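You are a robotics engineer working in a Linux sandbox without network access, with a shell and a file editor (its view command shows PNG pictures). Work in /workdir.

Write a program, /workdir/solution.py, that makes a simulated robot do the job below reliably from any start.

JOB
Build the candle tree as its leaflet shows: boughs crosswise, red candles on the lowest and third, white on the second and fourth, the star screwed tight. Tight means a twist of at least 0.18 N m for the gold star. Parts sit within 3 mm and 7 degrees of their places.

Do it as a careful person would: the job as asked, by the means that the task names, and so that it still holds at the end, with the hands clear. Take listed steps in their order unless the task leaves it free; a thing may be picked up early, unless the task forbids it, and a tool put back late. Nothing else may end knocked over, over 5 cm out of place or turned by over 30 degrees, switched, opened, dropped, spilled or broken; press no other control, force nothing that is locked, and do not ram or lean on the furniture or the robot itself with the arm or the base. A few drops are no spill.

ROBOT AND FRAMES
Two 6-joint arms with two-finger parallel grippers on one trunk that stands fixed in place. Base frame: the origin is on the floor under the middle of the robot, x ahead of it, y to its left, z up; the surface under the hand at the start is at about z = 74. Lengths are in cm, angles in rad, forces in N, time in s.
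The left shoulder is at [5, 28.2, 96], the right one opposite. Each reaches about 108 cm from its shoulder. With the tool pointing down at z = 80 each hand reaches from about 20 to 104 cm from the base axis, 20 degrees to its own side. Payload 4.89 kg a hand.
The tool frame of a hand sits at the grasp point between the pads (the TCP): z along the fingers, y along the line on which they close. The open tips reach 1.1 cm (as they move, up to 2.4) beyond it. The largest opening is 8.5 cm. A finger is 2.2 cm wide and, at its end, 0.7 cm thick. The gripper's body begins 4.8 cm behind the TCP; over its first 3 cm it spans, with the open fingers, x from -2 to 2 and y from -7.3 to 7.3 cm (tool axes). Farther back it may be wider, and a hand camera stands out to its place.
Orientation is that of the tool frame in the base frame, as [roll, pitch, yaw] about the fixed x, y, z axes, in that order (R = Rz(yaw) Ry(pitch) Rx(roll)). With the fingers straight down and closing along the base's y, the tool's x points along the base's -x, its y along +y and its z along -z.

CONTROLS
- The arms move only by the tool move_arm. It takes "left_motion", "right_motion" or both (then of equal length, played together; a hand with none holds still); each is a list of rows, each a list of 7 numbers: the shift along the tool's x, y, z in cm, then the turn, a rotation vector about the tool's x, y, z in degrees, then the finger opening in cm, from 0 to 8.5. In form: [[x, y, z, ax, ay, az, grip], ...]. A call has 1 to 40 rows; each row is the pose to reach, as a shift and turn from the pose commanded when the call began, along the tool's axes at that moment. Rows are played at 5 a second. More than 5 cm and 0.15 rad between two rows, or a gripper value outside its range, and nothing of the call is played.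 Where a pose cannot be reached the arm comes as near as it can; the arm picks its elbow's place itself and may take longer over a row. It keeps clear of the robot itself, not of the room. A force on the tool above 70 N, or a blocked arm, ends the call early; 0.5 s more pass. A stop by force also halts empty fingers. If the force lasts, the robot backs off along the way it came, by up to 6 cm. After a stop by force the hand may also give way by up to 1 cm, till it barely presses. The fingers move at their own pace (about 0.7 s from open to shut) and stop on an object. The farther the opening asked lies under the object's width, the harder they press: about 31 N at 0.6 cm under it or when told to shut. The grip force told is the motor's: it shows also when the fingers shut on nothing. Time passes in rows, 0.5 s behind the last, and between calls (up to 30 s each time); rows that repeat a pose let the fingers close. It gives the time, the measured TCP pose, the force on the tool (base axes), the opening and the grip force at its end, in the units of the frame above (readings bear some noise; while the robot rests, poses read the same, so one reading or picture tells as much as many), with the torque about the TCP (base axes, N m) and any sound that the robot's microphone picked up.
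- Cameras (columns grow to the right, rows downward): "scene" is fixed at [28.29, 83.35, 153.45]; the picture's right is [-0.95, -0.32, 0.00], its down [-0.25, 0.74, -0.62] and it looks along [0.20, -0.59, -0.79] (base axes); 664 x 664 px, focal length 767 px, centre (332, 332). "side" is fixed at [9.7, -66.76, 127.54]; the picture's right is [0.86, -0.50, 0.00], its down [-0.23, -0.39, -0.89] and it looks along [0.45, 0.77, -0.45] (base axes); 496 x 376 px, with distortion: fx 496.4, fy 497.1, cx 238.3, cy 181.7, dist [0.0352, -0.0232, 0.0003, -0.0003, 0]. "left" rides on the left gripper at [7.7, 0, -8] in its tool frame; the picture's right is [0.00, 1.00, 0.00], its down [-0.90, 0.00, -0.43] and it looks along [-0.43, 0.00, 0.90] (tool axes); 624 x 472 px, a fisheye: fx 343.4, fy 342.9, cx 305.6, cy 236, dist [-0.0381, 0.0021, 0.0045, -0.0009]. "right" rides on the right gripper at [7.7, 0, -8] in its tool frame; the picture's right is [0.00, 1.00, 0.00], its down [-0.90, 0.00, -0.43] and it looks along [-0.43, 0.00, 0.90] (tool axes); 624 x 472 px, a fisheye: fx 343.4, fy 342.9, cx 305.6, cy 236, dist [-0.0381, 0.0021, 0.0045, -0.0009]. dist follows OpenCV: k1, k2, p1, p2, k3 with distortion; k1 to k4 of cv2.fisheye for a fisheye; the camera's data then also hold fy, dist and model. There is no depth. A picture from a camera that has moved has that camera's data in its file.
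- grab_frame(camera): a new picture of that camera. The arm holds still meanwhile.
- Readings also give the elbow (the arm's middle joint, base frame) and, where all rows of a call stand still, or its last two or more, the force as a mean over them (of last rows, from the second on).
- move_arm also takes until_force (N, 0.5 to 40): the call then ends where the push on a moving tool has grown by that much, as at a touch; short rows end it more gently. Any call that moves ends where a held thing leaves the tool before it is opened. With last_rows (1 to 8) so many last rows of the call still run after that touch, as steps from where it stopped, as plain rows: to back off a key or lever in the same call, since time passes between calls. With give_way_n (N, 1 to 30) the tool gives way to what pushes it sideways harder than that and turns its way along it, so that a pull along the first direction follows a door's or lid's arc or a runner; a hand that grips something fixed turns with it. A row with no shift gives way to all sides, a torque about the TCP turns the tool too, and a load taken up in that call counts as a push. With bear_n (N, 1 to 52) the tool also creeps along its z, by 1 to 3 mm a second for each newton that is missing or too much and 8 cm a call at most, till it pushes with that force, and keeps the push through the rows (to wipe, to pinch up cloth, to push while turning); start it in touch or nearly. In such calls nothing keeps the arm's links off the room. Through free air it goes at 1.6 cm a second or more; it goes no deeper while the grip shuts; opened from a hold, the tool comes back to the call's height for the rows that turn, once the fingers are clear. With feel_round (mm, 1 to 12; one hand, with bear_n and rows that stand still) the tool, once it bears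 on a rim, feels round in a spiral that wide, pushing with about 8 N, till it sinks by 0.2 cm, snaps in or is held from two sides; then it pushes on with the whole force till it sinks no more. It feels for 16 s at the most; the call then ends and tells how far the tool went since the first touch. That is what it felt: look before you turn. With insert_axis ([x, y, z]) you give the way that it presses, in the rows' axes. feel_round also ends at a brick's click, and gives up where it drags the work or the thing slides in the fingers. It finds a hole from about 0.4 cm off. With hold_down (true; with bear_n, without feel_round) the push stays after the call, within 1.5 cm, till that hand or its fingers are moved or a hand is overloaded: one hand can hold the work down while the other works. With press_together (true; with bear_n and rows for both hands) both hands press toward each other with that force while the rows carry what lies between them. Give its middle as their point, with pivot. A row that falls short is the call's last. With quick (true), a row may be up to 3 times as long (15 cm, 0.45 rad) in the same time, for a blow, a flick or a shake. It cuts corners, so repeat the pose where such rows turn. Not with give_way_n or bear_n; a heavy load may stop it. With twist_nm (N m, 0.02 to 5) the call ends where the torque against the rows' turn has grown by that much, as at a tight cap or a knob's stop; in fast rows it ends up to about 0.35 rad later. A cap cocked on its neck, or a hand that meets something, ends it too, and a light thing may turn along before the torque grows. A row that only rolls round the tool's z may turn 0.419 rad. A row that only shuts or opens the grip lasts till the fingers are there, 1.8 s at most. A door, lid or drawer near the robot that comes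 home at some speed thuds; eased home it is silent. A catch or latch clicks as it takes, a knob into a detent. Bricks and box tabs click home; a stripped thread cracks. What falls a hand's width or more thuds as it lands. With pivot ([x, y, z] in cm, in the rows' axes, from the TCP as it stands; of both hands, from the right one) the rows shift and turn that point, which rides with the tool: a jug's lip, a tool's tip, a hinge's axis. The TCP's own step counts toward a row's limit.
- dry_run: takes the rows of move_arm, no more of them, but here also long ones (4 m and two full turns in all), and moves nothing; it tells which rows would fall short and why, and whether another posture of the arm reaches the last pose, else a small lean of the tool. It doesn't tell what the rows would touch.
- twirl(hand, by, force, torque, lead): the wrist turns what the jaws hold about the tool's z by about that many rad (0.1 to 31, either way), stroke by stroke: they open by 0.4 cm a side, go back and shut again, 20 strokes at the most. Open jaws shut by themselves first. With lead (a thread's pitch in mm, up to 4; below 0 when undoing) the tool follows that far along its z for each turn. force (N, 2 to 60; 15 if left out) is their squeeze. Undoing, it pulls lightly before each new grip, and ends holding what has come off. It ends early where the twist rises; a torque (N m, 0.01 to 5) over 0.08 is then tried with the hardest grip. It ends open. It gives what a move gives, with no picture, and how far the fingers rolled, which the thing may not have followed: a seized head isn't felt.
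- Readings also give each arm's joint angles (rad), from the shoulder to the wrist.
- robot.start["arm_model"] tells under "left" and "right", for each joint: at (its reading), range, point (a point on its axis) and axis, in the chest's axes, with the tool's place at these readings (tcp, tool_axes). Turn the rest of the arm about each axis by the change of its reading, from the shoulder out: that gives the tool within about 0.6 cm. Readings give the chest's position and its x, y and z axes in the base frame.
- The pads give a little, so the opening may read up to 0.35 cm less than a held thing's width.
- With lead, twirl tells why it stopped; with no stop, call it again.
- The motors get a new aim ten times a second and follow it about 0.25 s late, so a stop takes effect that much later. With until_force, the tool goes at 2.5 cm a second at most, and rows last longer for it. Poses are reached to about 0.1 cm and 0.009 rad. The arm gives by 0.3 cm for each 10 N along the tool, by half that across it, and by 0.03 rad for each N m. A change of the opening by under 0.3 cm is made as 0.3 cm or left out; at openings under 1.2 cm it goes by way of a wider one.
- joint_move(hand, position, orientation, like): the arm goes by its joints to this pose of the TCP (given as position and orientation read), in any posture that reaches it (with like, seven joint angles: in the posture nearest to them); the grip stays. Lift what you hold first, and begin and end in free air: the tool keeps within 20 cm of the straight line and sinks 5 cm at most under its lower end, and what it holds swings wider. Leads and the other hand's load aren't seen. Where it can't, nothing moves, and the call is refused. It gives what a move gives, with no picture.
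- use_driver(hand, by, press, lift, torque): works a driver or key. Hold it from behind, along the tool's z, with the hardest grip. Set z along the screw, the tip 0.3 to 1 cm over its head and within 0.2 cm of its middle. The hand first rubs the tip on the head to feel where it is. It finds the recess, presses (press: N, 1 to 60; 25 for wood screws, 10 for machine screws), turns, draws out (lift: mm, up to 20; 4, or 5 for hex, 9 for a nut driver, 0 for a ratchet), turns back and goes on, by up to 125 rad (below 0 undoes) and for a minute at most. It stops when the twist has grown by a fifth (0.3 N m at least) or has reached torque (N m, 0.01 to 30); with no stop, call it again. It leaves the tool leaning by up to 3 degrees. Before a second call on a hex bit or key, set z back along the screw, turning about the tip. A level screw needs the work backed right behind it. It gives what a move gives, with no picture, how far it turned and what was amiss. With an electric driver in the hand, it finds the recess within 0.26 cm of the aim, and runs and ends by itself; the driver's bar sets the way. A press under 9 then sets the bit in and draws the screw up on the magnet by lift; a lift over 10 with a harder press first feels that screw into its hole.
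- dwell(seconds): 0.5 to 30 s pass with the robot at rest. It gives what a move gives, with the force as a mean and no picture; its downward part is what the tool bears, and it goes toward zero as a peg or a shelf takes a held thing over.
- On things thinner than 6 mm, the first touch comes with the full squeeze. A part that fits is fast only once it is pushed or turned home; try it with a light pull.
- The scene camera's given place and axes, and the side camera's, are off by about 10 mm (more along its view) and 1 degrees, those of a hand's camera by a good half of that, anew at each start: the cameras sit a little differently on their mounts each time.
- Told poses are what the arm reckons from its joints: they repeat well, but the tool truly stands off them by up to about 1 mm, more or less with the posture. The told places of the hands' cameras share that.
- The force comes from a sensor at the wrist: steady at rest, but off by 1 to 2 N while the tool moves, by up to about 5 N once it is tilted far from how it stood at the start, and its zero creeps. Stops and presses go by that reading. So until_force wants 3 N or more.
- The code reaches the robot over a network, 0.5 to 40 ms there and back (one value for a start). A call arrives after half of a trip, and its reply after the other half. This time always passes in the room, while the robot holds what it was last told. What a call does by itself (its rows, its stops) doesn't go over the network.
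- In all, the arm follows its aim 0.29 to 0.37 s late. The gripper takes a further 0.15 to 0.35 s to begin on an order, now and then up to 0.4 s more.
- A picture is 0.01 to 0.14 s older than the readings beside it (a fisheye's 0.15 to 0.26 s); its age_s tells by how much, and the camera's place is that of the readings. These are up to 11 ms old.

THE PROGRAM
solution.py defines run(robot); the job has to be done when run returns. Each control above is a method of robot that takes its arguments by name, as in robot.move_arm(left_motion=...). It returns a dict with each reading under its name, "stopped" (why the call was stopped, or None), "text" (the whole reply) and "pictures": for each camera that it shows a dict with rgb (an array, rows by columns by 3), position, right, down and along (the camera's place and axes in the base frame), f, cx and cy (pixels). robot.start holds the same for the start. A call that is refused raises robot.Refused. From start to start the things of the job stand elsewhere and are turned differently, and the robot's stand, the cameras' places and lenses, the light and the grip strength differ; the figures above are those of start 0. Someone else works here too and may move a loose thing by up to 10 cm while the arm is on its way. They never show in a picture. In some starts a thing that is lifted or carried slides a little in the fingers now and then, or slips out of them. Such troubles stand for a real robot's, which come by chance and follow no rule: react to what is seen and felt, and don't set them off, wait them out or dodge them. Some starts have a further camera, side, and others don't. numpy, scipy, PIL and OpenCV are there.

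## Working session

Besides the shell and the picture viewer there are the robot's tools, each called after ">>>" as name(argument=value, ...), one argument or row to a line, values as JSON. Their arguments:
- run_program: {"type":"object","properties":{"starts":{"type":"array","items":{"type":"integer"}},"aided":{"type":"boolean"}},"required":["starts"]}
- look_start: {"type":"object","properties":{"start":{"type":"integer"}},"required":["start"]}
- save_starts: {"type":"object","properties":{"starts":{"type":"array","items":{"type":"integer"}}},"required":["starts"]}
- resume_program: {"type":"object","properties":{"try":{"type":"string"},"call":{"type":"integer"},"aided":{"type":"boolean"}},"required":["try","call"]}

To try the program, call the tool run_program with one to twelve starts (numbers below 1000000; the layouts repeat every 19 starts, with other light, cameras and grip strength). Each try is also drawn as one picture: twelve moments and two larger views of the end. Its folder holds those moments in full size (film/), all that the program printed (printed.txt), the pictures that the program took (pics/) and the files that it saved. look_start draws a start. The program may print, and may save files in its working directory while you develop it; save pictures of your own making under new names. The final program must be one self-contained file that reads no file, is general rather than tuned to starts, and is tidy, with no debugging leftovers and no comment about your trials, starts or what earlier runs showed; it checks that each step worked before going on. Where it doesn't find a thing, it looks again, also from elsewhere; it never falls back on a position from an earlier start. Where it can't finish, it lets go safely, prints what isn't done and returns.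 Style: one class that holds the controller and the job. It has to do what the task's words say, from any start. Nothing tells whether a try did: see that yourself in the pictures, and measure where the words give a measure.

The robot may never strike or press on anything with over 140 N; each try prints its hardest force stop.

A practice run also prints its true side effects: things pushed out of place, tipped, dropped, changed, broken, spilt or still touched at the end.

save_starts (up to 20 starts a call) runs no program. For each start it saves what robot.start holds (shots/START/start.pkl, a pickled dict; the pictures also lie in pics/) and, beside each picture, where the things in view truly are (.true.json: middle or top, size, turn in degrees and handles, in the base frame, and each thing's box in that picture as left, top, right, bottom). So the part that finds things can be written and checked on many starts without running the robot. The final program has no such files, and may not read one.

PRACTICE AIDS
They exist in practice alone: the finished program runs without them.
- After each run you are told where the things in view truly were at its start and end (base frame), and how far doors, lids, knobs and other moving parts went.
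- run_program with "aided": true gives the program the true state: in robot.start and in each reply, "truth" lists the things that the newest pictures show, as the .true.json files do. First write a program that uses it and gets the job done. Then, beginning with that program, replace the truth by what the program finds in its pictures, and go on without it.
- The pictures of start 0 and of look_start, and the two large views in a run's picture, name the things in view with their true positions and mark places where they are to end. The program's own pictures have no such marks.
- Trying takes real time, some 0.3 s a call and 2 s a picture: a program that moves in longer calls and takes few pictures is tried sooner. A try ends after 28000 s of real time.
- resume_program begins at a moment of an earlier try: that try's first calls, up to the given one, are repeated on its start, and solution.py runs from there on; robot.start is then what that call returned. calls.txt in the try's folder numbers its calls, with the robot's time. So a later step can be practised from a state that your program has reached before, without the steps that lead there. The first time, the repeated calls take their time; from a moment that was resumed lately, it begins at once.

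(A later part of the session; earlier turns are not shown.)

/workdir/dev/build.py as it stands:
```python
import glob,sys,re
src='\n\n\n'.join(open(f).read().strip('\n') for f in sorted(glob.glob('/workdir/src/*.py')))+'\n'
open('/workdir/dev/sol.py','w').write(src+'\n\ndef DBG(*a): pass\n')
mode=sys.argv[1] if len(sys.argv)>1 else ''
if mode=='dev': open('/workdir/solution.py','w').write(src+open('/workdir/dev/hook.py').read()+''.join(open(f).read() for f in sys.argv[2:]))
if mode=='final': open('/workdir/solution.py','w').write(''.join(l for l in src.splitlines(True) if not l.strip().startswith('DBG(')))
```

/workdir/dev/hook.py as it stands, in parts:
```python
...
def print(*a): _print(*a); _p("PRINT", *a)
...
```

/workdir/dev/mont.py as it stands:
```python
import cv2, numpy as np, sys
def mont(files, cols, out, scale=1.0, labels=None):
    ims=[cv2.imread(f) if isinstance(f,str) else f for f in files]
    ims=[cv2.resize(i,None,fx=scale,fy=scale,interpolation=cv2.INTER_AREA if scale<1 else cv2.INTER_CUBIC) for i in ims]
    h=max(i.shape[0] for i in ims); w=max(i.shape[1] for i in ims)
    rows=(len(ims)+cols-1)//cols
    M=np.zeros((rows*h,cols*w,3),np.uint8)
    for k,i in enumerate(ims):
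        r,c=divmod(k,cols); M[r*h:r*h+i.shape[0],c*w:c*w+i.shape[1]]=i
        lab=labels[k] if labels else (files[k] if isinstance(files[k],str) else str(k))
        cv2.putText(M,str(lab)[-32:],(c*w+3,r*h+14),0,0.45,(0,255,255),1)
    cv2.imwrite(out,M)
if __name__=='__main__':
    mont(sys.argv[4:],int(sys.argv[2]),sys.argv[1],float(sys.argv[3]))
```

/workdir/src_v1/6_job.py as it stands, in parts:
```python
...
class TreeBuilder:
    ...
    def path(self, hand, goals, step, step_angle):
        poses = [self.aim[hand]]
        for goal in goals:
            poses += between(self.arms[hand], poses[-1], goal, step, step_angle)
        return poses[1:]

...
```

```bash
cd /workdir && ls runs/036_start35 runs/036_start35/film; ls runs/036_start35/pics | tr '\n' ' ' | cut -c1-3000; head -5 runs/036_start35/calls.txt; wc -l runs/036_start35/calls.txt
```

```text
runs/036_start35:
calls.txt
film
film.png
map23.png
pics
printed.txt
snap10_418.pkl
snap11_466.pkl
snap12_492.pkl
snap13_518.pkl
snap1_149.pkl
snap2_177.pkl
snap3_204.pkl
snap4_231.pkl
snap5_278.pkl
snap6_305.pkl
snap7_332.pkl
snap8_364.pkl
snap9_391.pkl
solution.py

runs/036_start35/film:
00_0s.png
01_28s.png
02_72s.png
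03_127s.png
04_159s.png
05_206s.png
06_296s.png
07_369s.png
08_461s.png
09_573s.png
10_785s.png
11_881s.png
000_left.json 000_left.png 000_right.json 000_right.png 000_scene.json 000_scene.png 000_side.json 000_side.png 007_left.json 007_left.png 010_left.json 010_left.png 014_left.json 014_left.png 017_left.json 017_left.png 021_left.json 021_left.png 024_left.json 024_left.png 028_left.json 028_left.png 031_left.json 031_left.png 035_left.json 035_left.png 038_left.json 038_left.png 042_left.json 042_left.png 045_left.json 045_left.png 050_right.json 050_right.png 054_right.json 054_right.png 057_right.json 057_right.png 061_right.json 061_right.png 065_right.json 065_right.png 068_right.json 068_right.png 072_right.json 072_right.png 075_right.json 075_right.png 079_right.json 079_right.png 082_right.json 082_right.png 086_right.json 086_right.png 091_left.json 091_left.png 095_left.json 095_left.png 098_left.json 098_left.png 101_left.json 101_left.png 107_left.json 107_left.png 112_left.json 112_left.png 129_right.json 129_right.png 134_right.json 134_right.png 149_left.json 149_left.png 153_left.json 153_left.png 161_left.json 161_left.png 175_left.json 175_left.png 181_right.json 181_right.png 185_right.json 185_right.png 193_right.json 193_right.png 206_right.json 206_right.png 211_right.json 211_right.png 216_right.json 216_right.png 223_right.json 223_right.png 226_right.json 226_right.png 231_right.json 231_right.png 235_right.json 235_right.png 240_left.json 240_left.png 245_left.json 245_left.png 252_left.json 252_left.png 256_left.json 256_left.png 260_left.json 260_left.png 264_left.json 264_left.png 270_left.json 270_left.png 275_left.json 275_left.png 290_left.json 290_left.png 294_left.json 294_left.png 303_left.json 303_left.png 314_left.json 314_left.png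 320_left.json 320_left.png 324_left.json 324_left.png 331_left.json 331_left.png 343_left.json 343_left.png 348_right.json 348_right.png 353_right.json 353_right.png 360_right.json 360_right.png 363_right.json 363_right.png 367_right.json 367_right.png 371_right.json 371_right.png 377_right.json 377_right.png 381_right.json 381_right.png 388_right.json 388_right.png 391_right.json 391_right.png 396_right.json 396_right.png 401_right.json 401_right.png 405_right.json 405_right.png 410_left.json 410_left.png 414_left.json 414_left.png 422_left.json 422_left.png 433_left.json 433_left.png 439_right.json 439_right.png 443_right.json 443_right.png 450_right.json 450_right.png 462_right.json 462_right.png 467_right.json 467_right.png 471_right.json 471_right.png 478_right.json 478_right.png 481_right.json 481_right.png 485_right.json 485_right.png 490_right.json 490_right.png 493_right.json 493_right.png 496_right.json 496_right.png 499_right.json 499_right.png 502_right.json 502_right.png 505_right.json 505_right.png 508_right.json 508_right.png 511_right.json 511_right.png 515_right.json 515_right.png 519_right.json 519_right.png 527_right.json 527_right.png 530_right.json 530_right.png 534_right.json 534_right.png 538_right.json 538_right.png 543_right.json 543_right.png 547_right.json
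1 1.4 s move_arm
2 2.7 s move_arm
3 5.0 s move_arm
4 8.3 s move_arm
5 9.3 s dwell
548 runs/036_start35/calls.txt
```

View /workdir/runs/036_start35/film.png

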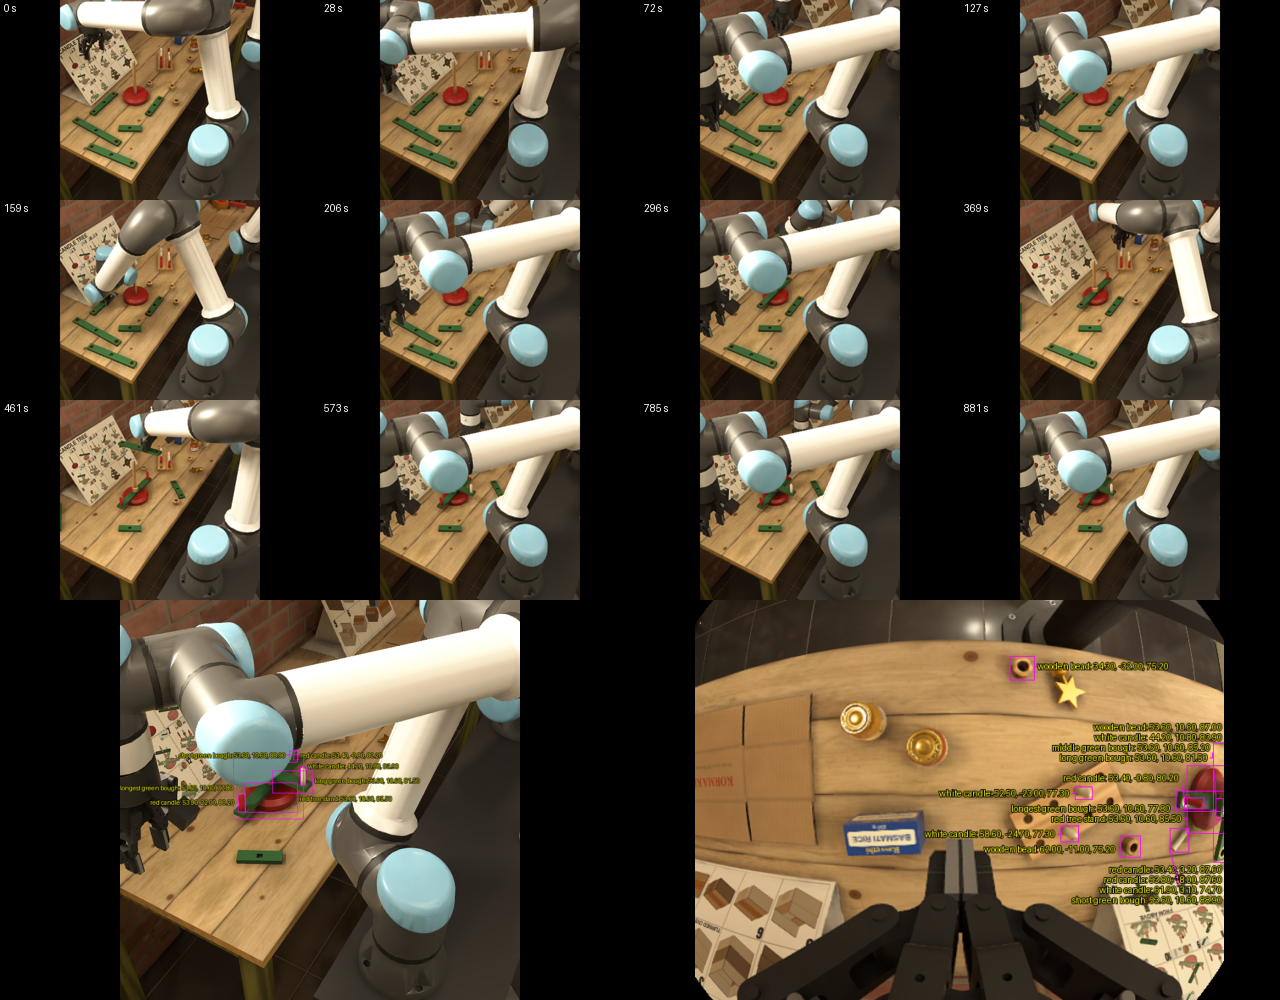

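```bash
cd /workdir && cat runs/036_start35/printed.txt; cat dev/common.py; cat dev/hook.py; sed -n 300,400p runs/036_start35/calls.txt | tr '\n' ';'
```

```text
Trying again: the bead is not where it was.
import sys,os,pickle,time,json; sys.path.insert(0,'/workdir/dev')
os.system('cd /workdir && python dev/build.py')
from sol import *
from mont import mont
np.set_printoptions(precision=2,suppress=True,linewidth=200)
def tool_of(read,h):
    T=shift(*read[h+'_position']); T[:3,:3]=Rotation.from_euler('xyz',read[h+'_orientation']).as_matrix(); return T
def old_mount(m):
    return motion(np.r_[m[:3],-np.degrees(m[3:6])])
def load_log(folder,mounts=None):
    V=[]
    for l in pickle.load(open(folder+'/log.pkl','rb')):
        h=l['hand']
        if h not in HANDS: continue
        v=make_view(l['pic'],h,tool_of(l['read'],h),l['read'][h+'_width']); v.told=shift(z=-74)@v.told; v.tool=shift(z=-74)@v.tool; v.truth=l['read'].get('truth'); v.tag=l['tag']; v.read=l['read']
        set_mount(v,old_mount(mounts[h]) if mounts else np.eye(4)); V.append(v)
    return V
def survey(s):
    C=pickle.load(open('/workdir/dev/cal008.pkl','rb'))
    return load_log(f'/workdir/runs/008_start{s}',{h:C[s,h] for h in HANDS})
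def bgr(v): return v.rgb[...,::-1].copy()
def prep(V):
    for h in HANDS:
        W=[v for v in V if v.hand==h]
        if W:
            t=table_tint(W[:12])
            for v in W: v.tint=t; v.maps={}
    return V
def draw(v,part,pose,others=(),floor=-1,size=None,im=None,col=(255,0,255),out=400):
    P,N,C=visible_edges(v,placed(part,pose),list(others),floor)
    if len(P)==0: return np.zeros((out,out,3),np.uint8)
    px=project(v,apply(pose,P)); c=(px.min(0)+px.max(0))/2; size=size or max(np.ptp(px,axis=0).max()*1.15+16,60)
    k=out/size; M=np.array([[k,0,out/2-k*c[0]],[0,k,out/2-k*c[1]]])
    im=cv2.warpAffine(bgr(v),M,(out,out),flags=cv2.INTER_CUBIC)
    for p in px@M[:,:2].T+M[:,2]: cv2.circle(im,tuple(np.round(p*8).astype(int).tolist()),8,col,-1,cv2.LINE_AA,3)
    return im
def part_named(n):
    return make_stand() if n=='stand' else make_bead() if n=='bead' else make_star() if n=='star' else make_candle(n.split()[0]) if 'candle' in n else make_bough(int(n.split()[0]),n.split()[0]!='10')
part_named=functools.lru_cache(None)(part_named)
def load_dbg(folder):
    D=pickle.load(open('/workdir/runs/'+folder+'/dbg.pkl','rb')); V=[]
    for d in D['views']:
        v=Record(**d); v.rgb=cv2.imdecode(np.frombuffer(d['jpg'],np.uint8),1); v.maps={}; v.loads=[placed(part_named(n),p) for n,p in d['loads']]
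        set_mount(v,inv(v.told)@v.pose); V.append(v)
    F=[Record(name=n,part=part_named(n),pose=p,views=[V[i] for i in vs],res=r,others=[placed(part_named(a),b) for a,b in o],floor=fl) for n,p,vs,r,o,fl in D['fits']]
    return Record(views=V,fits=F,D=D)
def truth_of(v,name):
    T=[t for t in v.truth or [] if name in t['name']]
    return np.array(T[0]['centre'])-(0,0,74) if T else None
class Refused(Exception): pass
def job_from(snap,start=0):
    class R:
        class Refused(Exception): pass
    R.start=pickle.load(open(f'/workdir/shots/{start}/start.pkl','rb'))
    J=TreeBuilder(R); S=pickle.load(open('/workdir/runs/'+snap,'rb')); pool=[J.stand]+J.loose; S.pop('setbacks',0); S.pop('arms',0)
    for k,v in S.items():
        if isinstance(v,list):
            parts=[]
            for name,pose,seen,host,seat in v:
                p=pool.pop([q.name for q in pool].index(name)); p.pose,p.last_seen,p.host,p.seat=pose,seen,host,seat; parts.append(p)
            setattr(J,k,parts)
        elif isinstance(v,np.ndarray): setattr(J,k,v.astype(getattr(J,k).dtype))
        elif v is not None: setattr(J,k,v)
    for p in J.tree+J.loose: p.host=p.host and [q for q in J.tree if q.name==p.host][0]
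    return J


# ======== development hook ========
import pickle, time, traceback
np.set_printoptions(precision=2, suppress=True, linewidth=220, legacy="1.25")
_L = Record(out=[], views=[], fits=[], t0=time.process_time(), calls=0, job=None)
def _p(*a): _L.out.append(" ".join(f"{x:.2f}" if isinstance(x, (float, np.floating)) else str(x) for x in a))
def _true(job, point, kind=""):
    T = [t for t in job.reading.get("truth", []) if kind in t["name"]]
    if not T: return None
    t = min(T, key=lambda t: norm(np.array(t["centre"]) - (0, 0, 74) - point))
    d = point - t["centre"] + (0, 0, 74)
    return (d, t["yaw"], t["tilt"]) if norm(d) < 3 else None
def _plain(v):
    if isinstance(v, list): return [(p.name, p.pose, p.last_seen, p.host and p.host.name, p.seat) for p in v]
    return v.astype(np.float16) if isinstance(v, np.ndarray) else None if isinstance(v, Record) else v
class _Counted:
    def __init__(self, robot): self._robot = robot
    def __getattr__(self, name):
        thing = getattr(self._robot, name)
        if name in ("start", "Refused"): return thing
        def call(**k):
            _L.calls += 1
            return thing(**k)
        return call
def _pack(v):
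    if isinstance(v, dict): return v
    d = {k: x for k, x in vars(v).items() if k not in ("maps", "free", "rgb", "loads")}
    d["jpg"] = cv2.imencode(".jpg", v.rgb, [cv2.IMWRITE_JPEG_QUALITY, 97, cv2.IMWRITE_JPEG_SAMPLING_FACTOR, cv2.IMWRITE_JPEG_SAMPLING_FACTOR_444])[1].tobytes(); d["loads"] = [(o.name, o.pose) for o in v.loads]
    return d
def DBG(tag, *a):
    if tag in ("added", "stock"): open("log.txt", "w").write("\n".join(_L.out) + "\n")
    if tag == "move":
        job, hand, goal, err, opt = a; r = job.reading; _L.job = job
        heard = [l for l in r["text"].split("\n") if "heard" in l]
        _p("    mv", hand[0], f"t{r['clock']:.0f} c{_L.calls}", goal[:3, 3], "e", err, "F", r[hand + "_ft_force"], "w", r[hand + "_width"], str(r["stopped"] or "")[:40], *heard)
        if heard: _p("HEARD", *heard)
    elif tag == "look":
        job, v = a; v.number = len(_L.views); v.truth = job.reading.get("truth"); _L.views.append(v); _p("    look", v.number)
        if v.number > 50 and v.number % 10 == 0: _L.views[:-5] = [_pack(w) for w in _L.views[:-5]]
    elif tag == "fit":
        part, pose, views, res, others, floor = a
        if len(views) <= 3:
            _L.fits.append((part.name, pose, [v.number for v in views], res, [(o.name, o.pose) for o in others], floor))
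            _p("    fit", len(_L.fits) - 1, part.name, [v.number for v in views], as_vector(inv(pose) @ res.pose), res.score, res.marks)
    elif tag in ("cand", "bough"): _p("    " + tag, *a)
    elif tag == "  twist": _p(tag, *a[:2], _true(a[2], middle(a[2].stand), "stand"))
    elif tag == "dry":
        if "in reach" not in a[0]: _p("dry", a[0][:200])
    elif tag == "tree":
        job, r = a; t = _true(job, middle(placed(job.stand, r.pose)), "stand")
        _p("  tree", (r.pose - job.stand.pose)[:2, 3], r.score, "true", t and t[0][:2])
    elif tag == "stock":
        job, scene = a
        _p("stock", [p.name for p in job.missing()], f"cpu {time.process_time() - _L.t0:.0f}")
        for p in job.things(): _p("    ", p.name, middle(p), round(lean(p.pose)), _true(job, middle(p)))
        f = lambda H: np.where((H < 0)[..., None], 90, cv2.applyColorMap(np.uint8(np.sqrt(np.clip(H, 0, 30) / 30) * 255), cv2.COLORMAP_TURBO))
        cv2.imwrite(f"map{len(_L.views)}.png", np.vstack([f(scene.measured), f(job.maps()[..., 0])]))
    elif tag == "post":
        job, = a; t = _true(job, middle(job.stand), "stand"); _p("post", job.stand.pose[:2, 3], bearing(job.stand.pose[:, 0]), t and (t[0], round(wrap(bearing(job.stand.pose[:, 0]) - t[1], 90), 1)))
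    elif tag == "closed":
        job, hand, part = a; _p("closed", part.name, _true(job, middle(part)), job.force(hand), job.reading[hand + "_finger_force"])
    elif tag == "held":
        job, hand, d, res = a; _p("held", d, res.score, "true", _true(job, middle(placed(job.held[hand].part, res.pose))))
    elif tag == "planted":
        job, hand = a[:2]; _p("planted", *a[2:], [t["tilt"] for t in job.reading.get("truth", []) if "bough" in t["name"]])
    elif tag == "added":
        job, part = a; pickle.dump({k: _plain(v) for k, v in vars(job).items() if k not in ("robot", "reading", "setbacks", "boughs", "candles")}, open(f"snap{len(job.tree) - 1}_{_L.calls}.pkl", "wb")); _p("ADDED", part.name, _true(job, middle(part), part.kind), "stand", _true(job, middle(job.stand), "stand"), f"t {job.reading['clock']:.0f} cpu {time.process_time() - _L.t0:.0f}")
    else: _p(tag, *a)
_run, _print = run, print
def print(*a): _print(*a); _p("PRINT", *a)
def run(robot):
    try: _run(_Counted(robot))
    except Exception: print(traceback.format_exc()[-1500:])
    import resource; _p("MEM", resource.getrusage(0).ru_maxrss // 1024)
    open("log.txt", "w").write("\n".join(_L.out) + "\n")
    V = [_pack(v) for v in _L.views]
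    j = _L.job
    pickle.dump(dict(views=V, fits=_L.fits, relief=j.relief.astype(np.float16), clutter=j.clutter.astype(np.float16), tree=[(p.name, p.pose) for p in j.tree], loose=[(p.name, p.pose) for p in j.loose]), open("dbg.pkl", "wb"))
300 522.7 s move_arm;301 525.1 s move_arm;302 526.6 s move_arm;303 528.2 s move_arm;304 529.2 s dwell;305 529.3 s grab_frame;306 535.0 s move_arm;307 535.0 s dry_run;308 538.7 s move_arm;309 539.8 s dwell;310 539.8 s grab_frame;311 540.9 s move_arm;312 544.2 s move_arm;313 545.2 s dwell;314 545.2 s grab_frame;315 548.0 s move_arm;316 549.7 s move_arm;317 551.9 s move_arm;318 552.0 s dry_run;319 557.6 s move_arm;320 558.6 s dwell;321 558.6 s grab_frame;322 560.8 s move_arm;323 561.9 s dwell;324 561.9 s grab_frame;325 563.3 s move_arm;326 565.5 s move_arm;327 566.5 s dwell;328 566.6 s grab_frame;329 568.1 s move_arm;330 569.7 s move_arm;331 570.8 s dwell;332 570.8 s grab_frame;333 571.6 s dry_run;334 573.2 s move_arm;335 577.4 s move_arm;336 578.4 s dwell;337 578.5 s grab_frame;338 579.6 s move_arm;339 582.6 s move_arm;340 583.7 s dwell;341 583.7 s grab_frame;342 586.5 s move_arm;343 588.1 s move_arm;344 590.4 s move_arm;345 590.4 s dry_run;346 595.0 s move_arm;347 596.0 s dwell;348 596.0 s grab_frame;349 598.0 s move_arm;350 599.0 s dwell;351 599.1 s grab_frame;352 600.5 s move_arm;353 602.7 s move_arm;354 603.7 s dwell;355 603.8 s grab_frame;356 605.3 s move_arm;357 606.1 s move_arm;358 608.4 s move_arm;359 609.4 s dwell;360 609.4 s grab_frame;361 610.9 s move_arm;362 612.6 s move_arm;363 613.6 s dwell;364 613.6 s grab_frame;365 618.5 s move_arm;366 618.5 s dry_run;367 623.0 s move_arm;368 624.0 s dwell;369 624.0 s grab_frame;370 625.4 s move_arm;371 628.6 s move_arm;372 629.6 s dwell;373 629.6 s grab_frame;374 632.3 s move_arm;375 633.8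 s move_arm;376 636.0 s move_arm;377 636.0 s dry_run;378 644.3 s move_arm;379 645.3 s dwell;380 645.4 s grab_frame;381 647.4 s move_arm;382 650.4 s move_arm;383 651.7 s move_arm;384 653.5 s move_arm;385 656.6 s move_arm;386 658.2 s move_arm;387 660.6 s move_arm;388 662.0 s move_arm;389 663.7 s move_arm;390 664.7 s dwell;391 664.7 s grab_frame;392 670.2 s move_arm;393 670.2 s dry_run;394 675.3 s move_arm;395 676.3 s dwell;396 676.4 s grab_frame;397 677.3 s move_arm;398 680.4 s move_arm;399 681.4 s dwell;400 681.4 s grab_frame;
```

```bash
cd /workdir && cat > dev/picsof.py <<'E'
import sys,glob,cv2,numpy as np,os
run,a,b=sys.argv[1],int(sys.argv[2]),int(sys.argv[3])
d='/workdir/runs/'+run
calls=[int(l.split()[0]) for l in open(d+'/calls.txt') if 'grab_frame' in l]
pics=sorted([p for p in glob.glob(d+'/pics/*.png') if not os.path.basename(p).startswith('000')],key=lambda p:int(os.path.basename(p).split('_')[0]))
print(len(calls),len(pics))
ims=[]
for c,p in zip(calls,pics):
    if a<=c<=b:
        im=cv2.imread(p); cv2.putText(im,f'c{c} {os.path.basename(p)}',(10,25),0,0.8,(0,255,255),2); ims.append(im)
n=int(sys.argv[4]) if len(sys.argv)>4 else 3
while len(ims)%n: ims.append(ims[0]*0)
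cv2.imwrite('/tmp/m.png',np.vstack([np.hstack(ims[i:i+n]) for i in range(0,len(ims),n)]))
E
python dev/picsof.py 036_start35 345 380
```

```text
114 114
```

View /tmp/m.png

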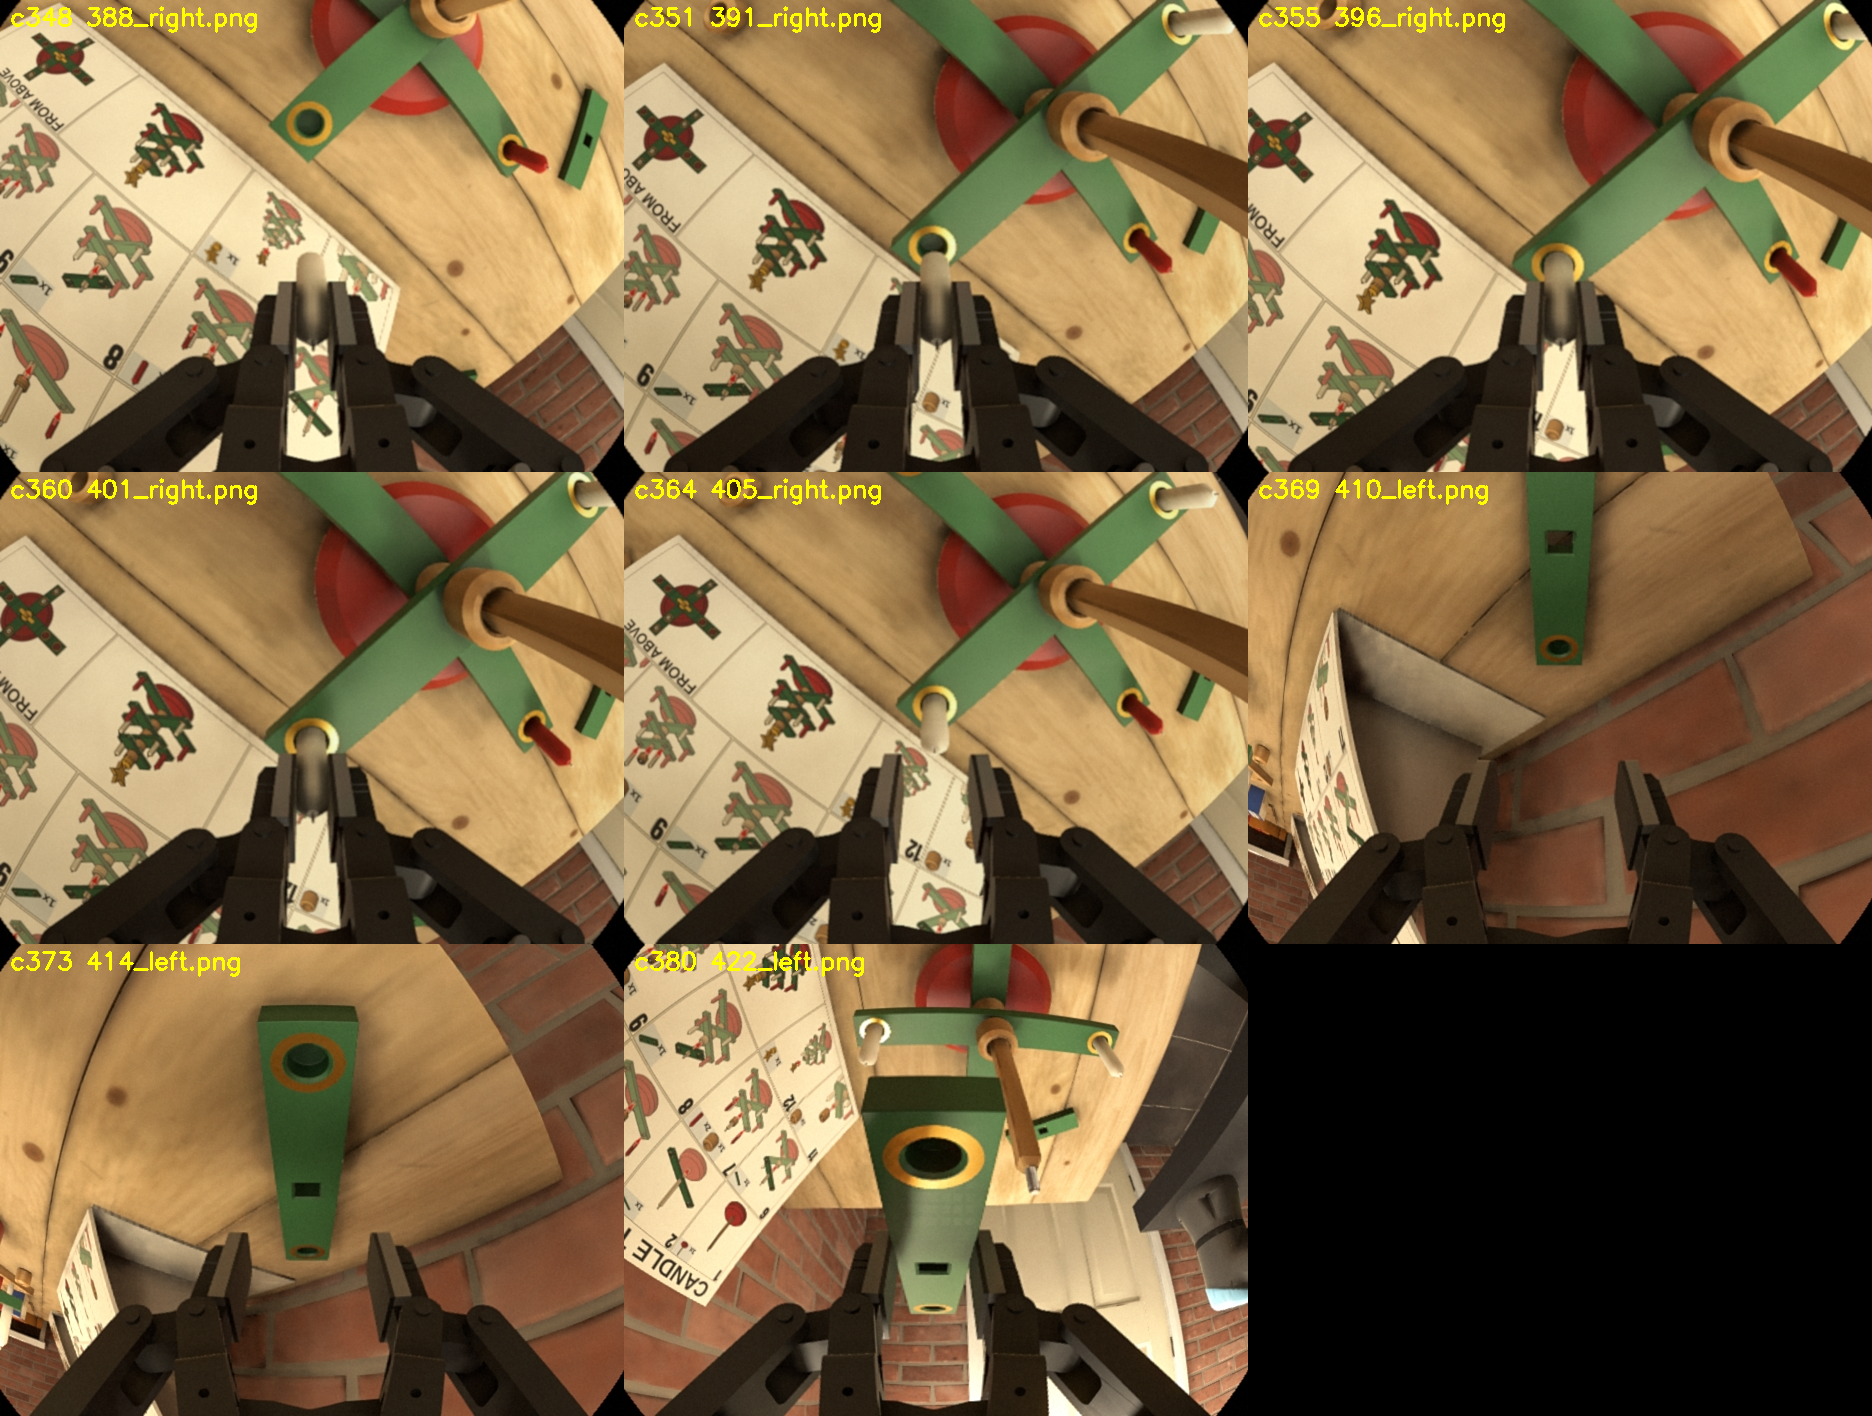

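```bash
cd /workdir && python dev/picsof.py 036_start35 385 548 6 && python -c "
import cv2
im=cv2.imread('/tmp/m.png'); print(im.shape); cv2.imwrite('/tmp/m.png',cv2.resize(im,None,fx=0.5,fy=0.5,interpolation=cv2.INTER_AREA))"
```

```text
114 114
(3304, 3744, 3)
```

View /tmp/m.png

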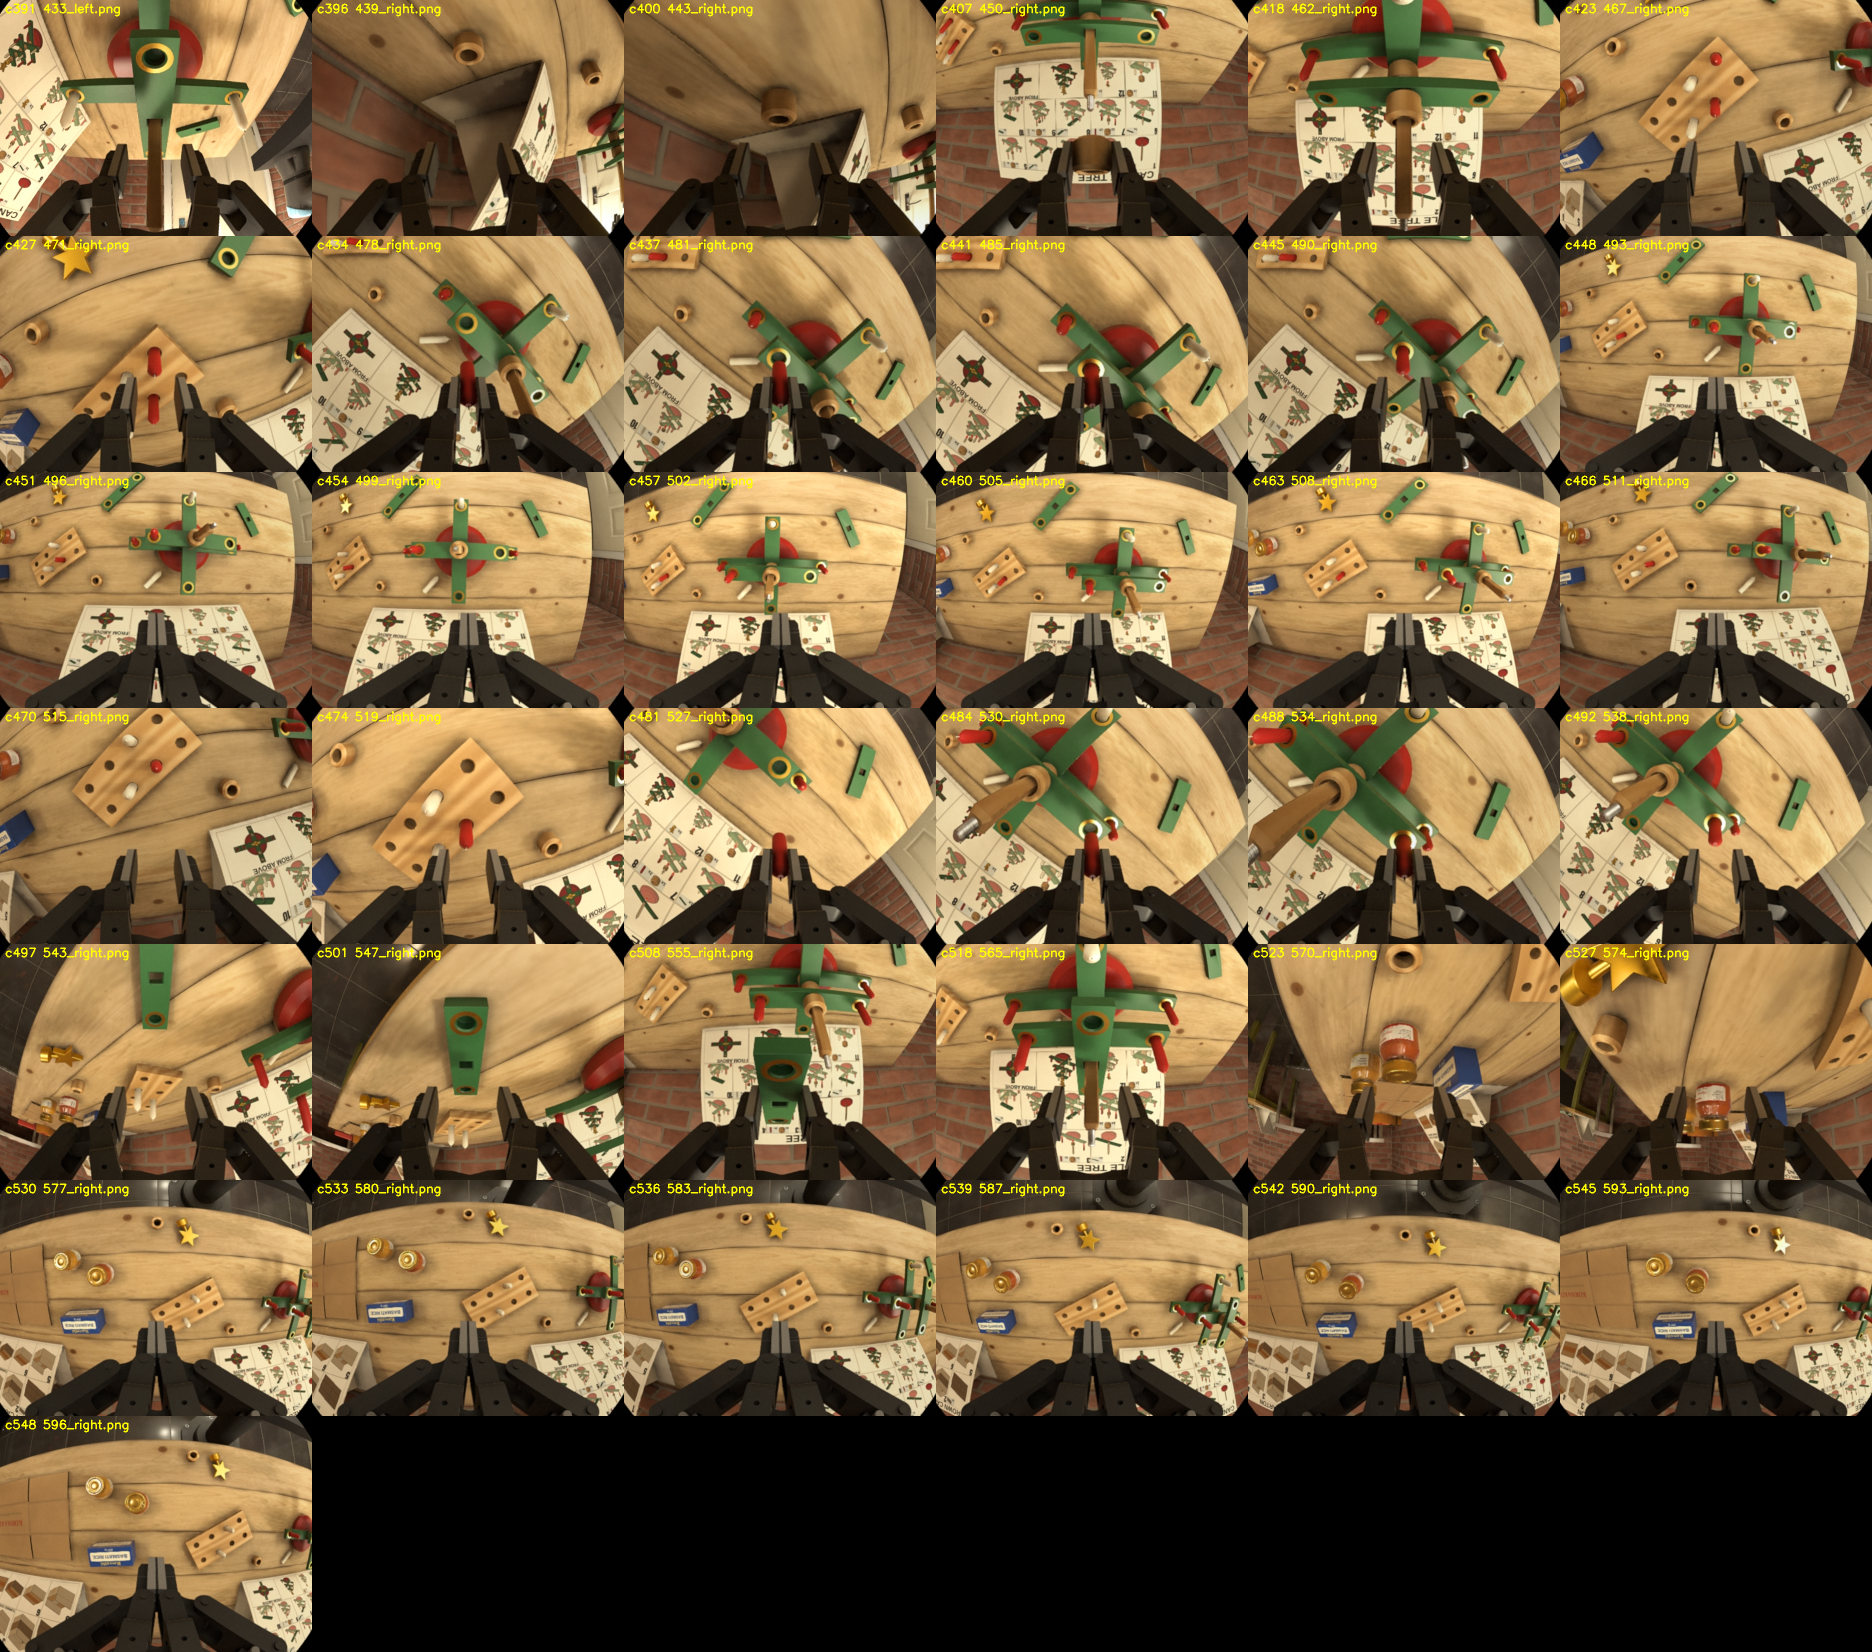

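```bash
cd /workdir && python -c "
import cv2,numpy as np
d='runs/036_start35/pics/'
a=cv2.imread(d+'439_right.png')[170:400,470:624]; b=cv2.imread(d+'443_right.png')[220:450,470:624]; c=cv2.imread(d+'450_right.png')[0:230,130:460]
cv2.imwrite('/tmp/m.png',cv2.resize(np.hstack([a,b,c]),None,fx=3,fy=3,interpolation=cv2.INTER_CUBIC))"; sed -n 388,420p runs/036_start35/calls.txt | tr '\n' ';'; cat dev/resume.py
```

```text
388 662.0 s move_arm;389 663.7 s move_arm;390 664.7 s dwell;391 664.7 s grab_frame;392 670.2 s move_arm;393 670.2 s dry_run;394 675.3 s move_arm;395 676.3 s dwell;396 676.4 s grab_frame;397 677.3 s move_arm;398 680.4 s move_arm;399 681.4 s dwell;400 681.4 s grab_frame;401 683.9 s move_arm;402 685.5 s move_arm;403 687.8 s move_arm;404 687.8 s dry_run;405 693.6 s move_arm;406 694.7 s dwell;407 694.7 s grab_frame;408 696.1 s move_arm;409 699.2 s move_arm;410 700.5 s move_arm;411 702.3 s move_arm;412 705.4 s move_arm;413 706.6 s move_arm;414 709.1 s move_arm;415 710.6 s move_arm;416 712.2 s move_arm;417 713.2 s dwell;418 713.3 s grab_frame;419 713.9 s dry_run;420 715.3 s move_arm;"""usage: resume.py snapfile [extra.py...]  -> solution.py that goes on from that snapshot"""
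import sys,zlib,base64,os
blob=base64.b64encode(zlib.compress(open(sys.argv[1],'rb').read(),9)).decode()
open('/workdir/dev/_r.py','w').write('''
import zlib, base64
_S = pickle.loads(zlib.decompress(base64.b64decode("%s")))
def _prepare(self):
    pool = [self.stand] + self.loose; _S.pop('setbacks', 0); _S.pop('arms', 0)
    for k, v in _S.items():
        if isinstance(v, list):
            parts = []
            for name, pose, seen, host, seat in v:
                p = pool.pop([q.name for q in pool].index(name)); p.pose, p.last_seen, p.host, p.seat = pose, seen, host, seat; parts.append(p)
            setattr(self, k, parts)
        elif isinstance(v, np.ndarray): setattr(self, k, v.astype(getattr(self, k).dtype))
        elif v is not None: setattr(self, k, v)
    for p in self.tree + self.loose: p.host = p.host and [q for q in self.tree if q.name == p.host][0]
    _L.done = list(self.tree[1:]); _L.job = self
    if "_tamper" in globals(): _tamper(self)
    return True
TreeBuilder.prepare = _prepare
_add = TreeBuilder.add
TreeBuilder.add = lambda self, *a: _L.done.pop(0) if _L.done else _add(self, *a)
''' % blob)
os.system('cd /workdir && python dev/build.py dev dev/_r.py '+' '.join(sys.argv[2:]))
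```

View /tmp/m.png

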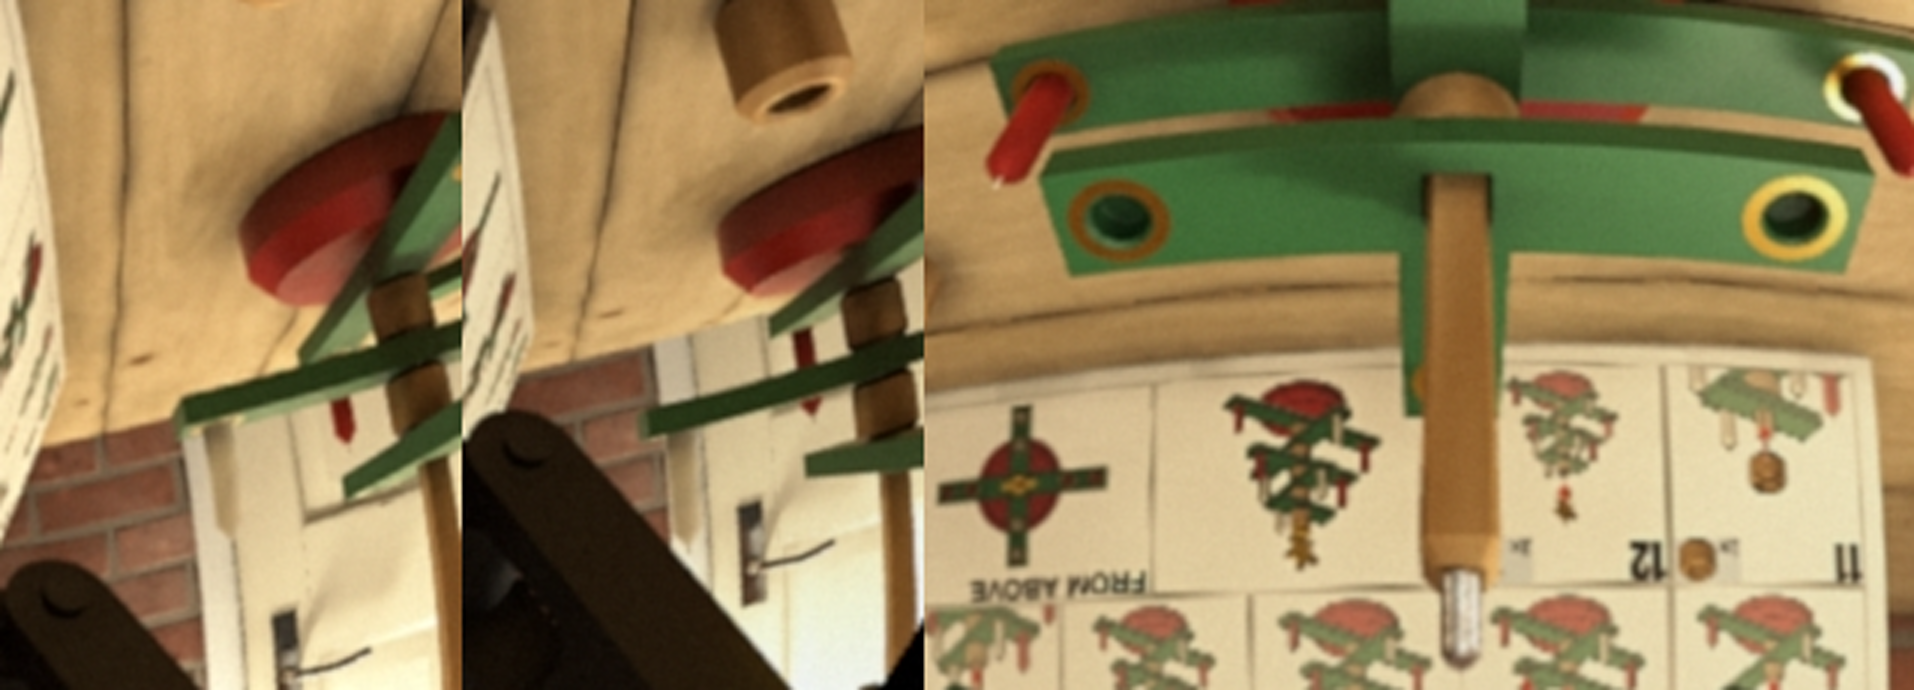

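```bash
cd /workdir && cat > solution.py <<'E'
def run(robot):
    print(robot.start["text"][:900])
    for cam in ("scene", "side"):
        r = robot.grab_frame(camera=cam)
        for t in r.get("truth", []):
            if "white" in t["name"]: print(cam, t["name"], t["centre"], t["tilt"])
E
```

```text
(no output)
```

>>> resume_program(
  try="036_start35",
  call=407,
  aided=true,
)

```text
start 35: the program ran to its end; ended at 695 s after 2 calls; force stops 0; side effects: tr bead1 is still touched; picture: runs/037_start35/film.png
truly, at the start (base frame, cm): red tree stand middle [53.6, 10.6, 85.5], turned -2.0 degrees; longest green bough middle [56.2, 38.3, 74.6], turned -4.0 degrees; red candle middle [50.2, -19.2, 77.3], turned 119.0 degrees; red candle middle [56.3, -20.9, 77.3], turned 119.0 degrees; wooden bead middle [43.6, -32.8, 75.2], turned 160.0 degrees; long green bough middle [42.6, 45.6, 74.6], turned 4.0 degrees; white candle middle [54.6, -27.1, 77.3], turned 119.0 degrees; white candle middle [60.7, -28.8, 77.3], turned 119.0 degrees; wooden bead middle [75.5, -21.2, 75.2], turned 131.0 degrees; middle green bough middle [64.3, 22.1, 74.6], turned -92.0 degrees; red candle middle [56.8, -31.0, 77.3], turned 119.0 degrees; red candle middle [54.2, -17.0, 77.3], turned 119.0 degrees; wooden bead middle [52.3, -0.9, 75.2], turned -41.0 degrees; short green bough middle [42.0, 11.7, 74.6], turned -88.0 degrees; white candle middle [52.4, -23.1, 77.3], turned 119.0 degrees; white candle middle [58.5, -24.9, 77.3], turned 119.0 degrees
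truly, at the end (base frame, cm): red tree stand middle [53.6, 10.6, 85.5], turned -2.0 degrees; longest green bough middle [53.6, 10.6, 77.8], turned 89.0 degrees; red candle middle [50.3, -19.0, 77.3], turned 119.0 degrees; red candle middle [56.4, -20.8, 77.3], turned 119.0 degrees; wooden bead middle [43.6, -32.8, 75.2], turned 160.0 degrees; long green bough middle [53.6, 10.6, 81.5], turned 177.0 degrees; white candle middle [63.0, 10.2, 83.9], turned 177.0 degrees; white candle middle [44.2, 11.0, 83.9], turned -138.0 degrees; wooden bead middle [53.4, 10.7, 101.1], turned 72.0 degrees; middle green bough middle [53.6, 10.6, 85.2], turned 88.0 degrees; red candle middle [53.4, -0.8, 80.2], turned 132.0 degrees; red candle middle [53.9, 22.0, 80.2], turned 133.0 degrees; wooden bead middle [62.0, -11.0, 75.2], turned -43.0 degrees; short green bough middle [37.9, -5.0, 74.6], turned -43.0 degrees; white candle middle [52.5, -23.0, 77.3], turned 119.0 degrees; white candle middle [58.6, -24.7, 77.3], turned 119.0 degrees
taken
scene white candle [63.0, 10.2, 83.9] 0
scene white candle [44.2, 11.0, 83.9] 0
scene white candle [52.5, -23.0, 77.3] 0
scene white candle [58.6, -24.7, 77.3] 0
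side white candle [63.0, 10.2, 83.9] 0
side white candle [44.2, 11.0, 83.9] 0
side white candle [52.5, -23.0, 77.3] 0
side white candle [58.6, -24.7, 77.3] 0
```

>>> resume_program(
  try="036_start35",
  call=414,
  aided=true,
)

```text
start 35: the program ran to its end; ended at 709 s after 2 calls; force stops 0; side effects: tr bead1 is still touched; picture: runs/038_start35/film.png
truly, at the start (base frame, cm): red tree stand middle [53.6, 10.6, 85.5], turned -2.0 degrees; longest green bough middle [56.2, 38.3, 74.6], turned -4.0 degrees; red candle middle [50.2, -19.2, 77.3], turned 119.0 degrees; red candle middle [56.3, -20.9, 77.3], turned 119.0 degrees; wooden bead middle [43.6, -32.8, 75.2], turned 160.0 degrees; long green bough middle [42.6, 45.6, 74.6], turned 4.0 degrees; white candle middle [54.6, -27.1, 77.3], turned 119.0 degrees; white candle middle [60.7, -28.8, 77.3], turned 119.0 degrees; wooden bead middle [75.5, -21.2, 75.2], turned 131.0 degrees; middle green bough middle [64.3, 22.1, 74.6], turned -92.0 degrees; red candle middle [56.8, -31.0, 77.3], turned 119.0 degrees; red candle middle [54.2, -17.0, 77.3], turned 119.0 degrees; wooden bead middle [52.3, -0.9, 75.2], turned -41.0 degrees; short green bough middle [42.0, 11.7, 74.6], turned -88.0 degrees; white candle middle [52.4, -23.1, 77.3], turned 119.0 degrees; white candle middle [58.5, -24.9, 77.3], turned 119.0 degrees
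truly, at the end (base frame, cm): red tree stand middle [53.6, 10.6, 85.5], turned -2.0 degrees; longest green bough middle [53.6, 10.6, 77.8], turned 89.0 degrees; red candle middle [50.3, -19.0, 77.3], turned 119.0 degrees; red candle middle [56.4, -20.8, 77.3], turned 119.0 degrees; wooden bead middle [43.6, -32.8, 75.2], turned 160.0 degrees; long green bough middle [53.6, 10.6, 81.5], turned 179.0 degrees; white candle middle [61.9, 3.1, 74.7], turned 45.0 degrees; white candle middle [44.2, 10.8, 83.9], turned -141.0 degrees; wooden bead middle [53.5, 10.6, 87.1], turned 72.0 degrees; middle green bough middle [53.6, 10.6, 85.2], turned 88.0 degrees; red candle middle [53.4, -0.8, 80.2], turned 132.0 degrees; red candle middle [53.9, 22.0, 80.2], turned 133.0 degrees; wooden bead middle [62.0, -11.0, 75.2], turned -43.0 degrees; short green bough middle [37.9, -5.0, 74.6], turned -43.0 degrees; white candle middle [52.5, -23.0, 77.3], turned 119.0 degrees; white candle middle [58.6, -24.7, 77.3], turned 119.0 degrees
clock: 709.1
left_position: [37.12, 63.05, 112.08]
left_orientation: [3.142, 0.0, -3.14]
left_ft_force: [-0.5, 0.1, 0.0]
left_ft_torque: [-0.01, -0.07, -0.01]
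left_width: 4.16
left_finger_force: 0.1
left_joint angles: [-0.96, -0.339, 0.0, 1.904, 1.566, 1.569, -0.958]
left_elbow: [-1.51, 30.0, 136.11]
right_position: [52.65, 10.67, 88.33]
right_orientation: [3.138, 0.635, 3.103]
right_ft_force: [2.9, -1.5, 0.1]
right_ft_torque: [0.17, 0.16, 0.15]
right_width: 2.88
right_finger_force: 32.3
right_joint angles: [0.808, 0.6, 0.0, 1.754, 2.81, 2.03, 0.738]
right_elbow: [22.09, -24.18, 131.1]
right joints allow a turn about the tool's z of: [2.269, -3.665]
chest position: [0.01, 0.0, 96.02]
chest axes: [[1.0, 0.0, 0.0], [0.0, 1.0, 0.0], [0.0, 0.0, 1.0]]
stopped in row 10 (right hand): the force on the tool changed by as much as was asked; the commanded pose now lies on the row's line, as far al
scene white candle [61.9, 3.1, 74.7] 90
scene white candle [44.2, 10.8, 83.9] 0
scene white candle [52.5, -23.0, 77.3] 0
scene white candle [58.6, -24.7, 77.3] 0
side white candle [61.9, 3.1, 74.7] 90
side white candle [44.2, 10.8, 83.9] 0
side white candle [52.5, -23.0, 77.3] 0
side white candle [58.6, -24.7, 77.3] 0
```

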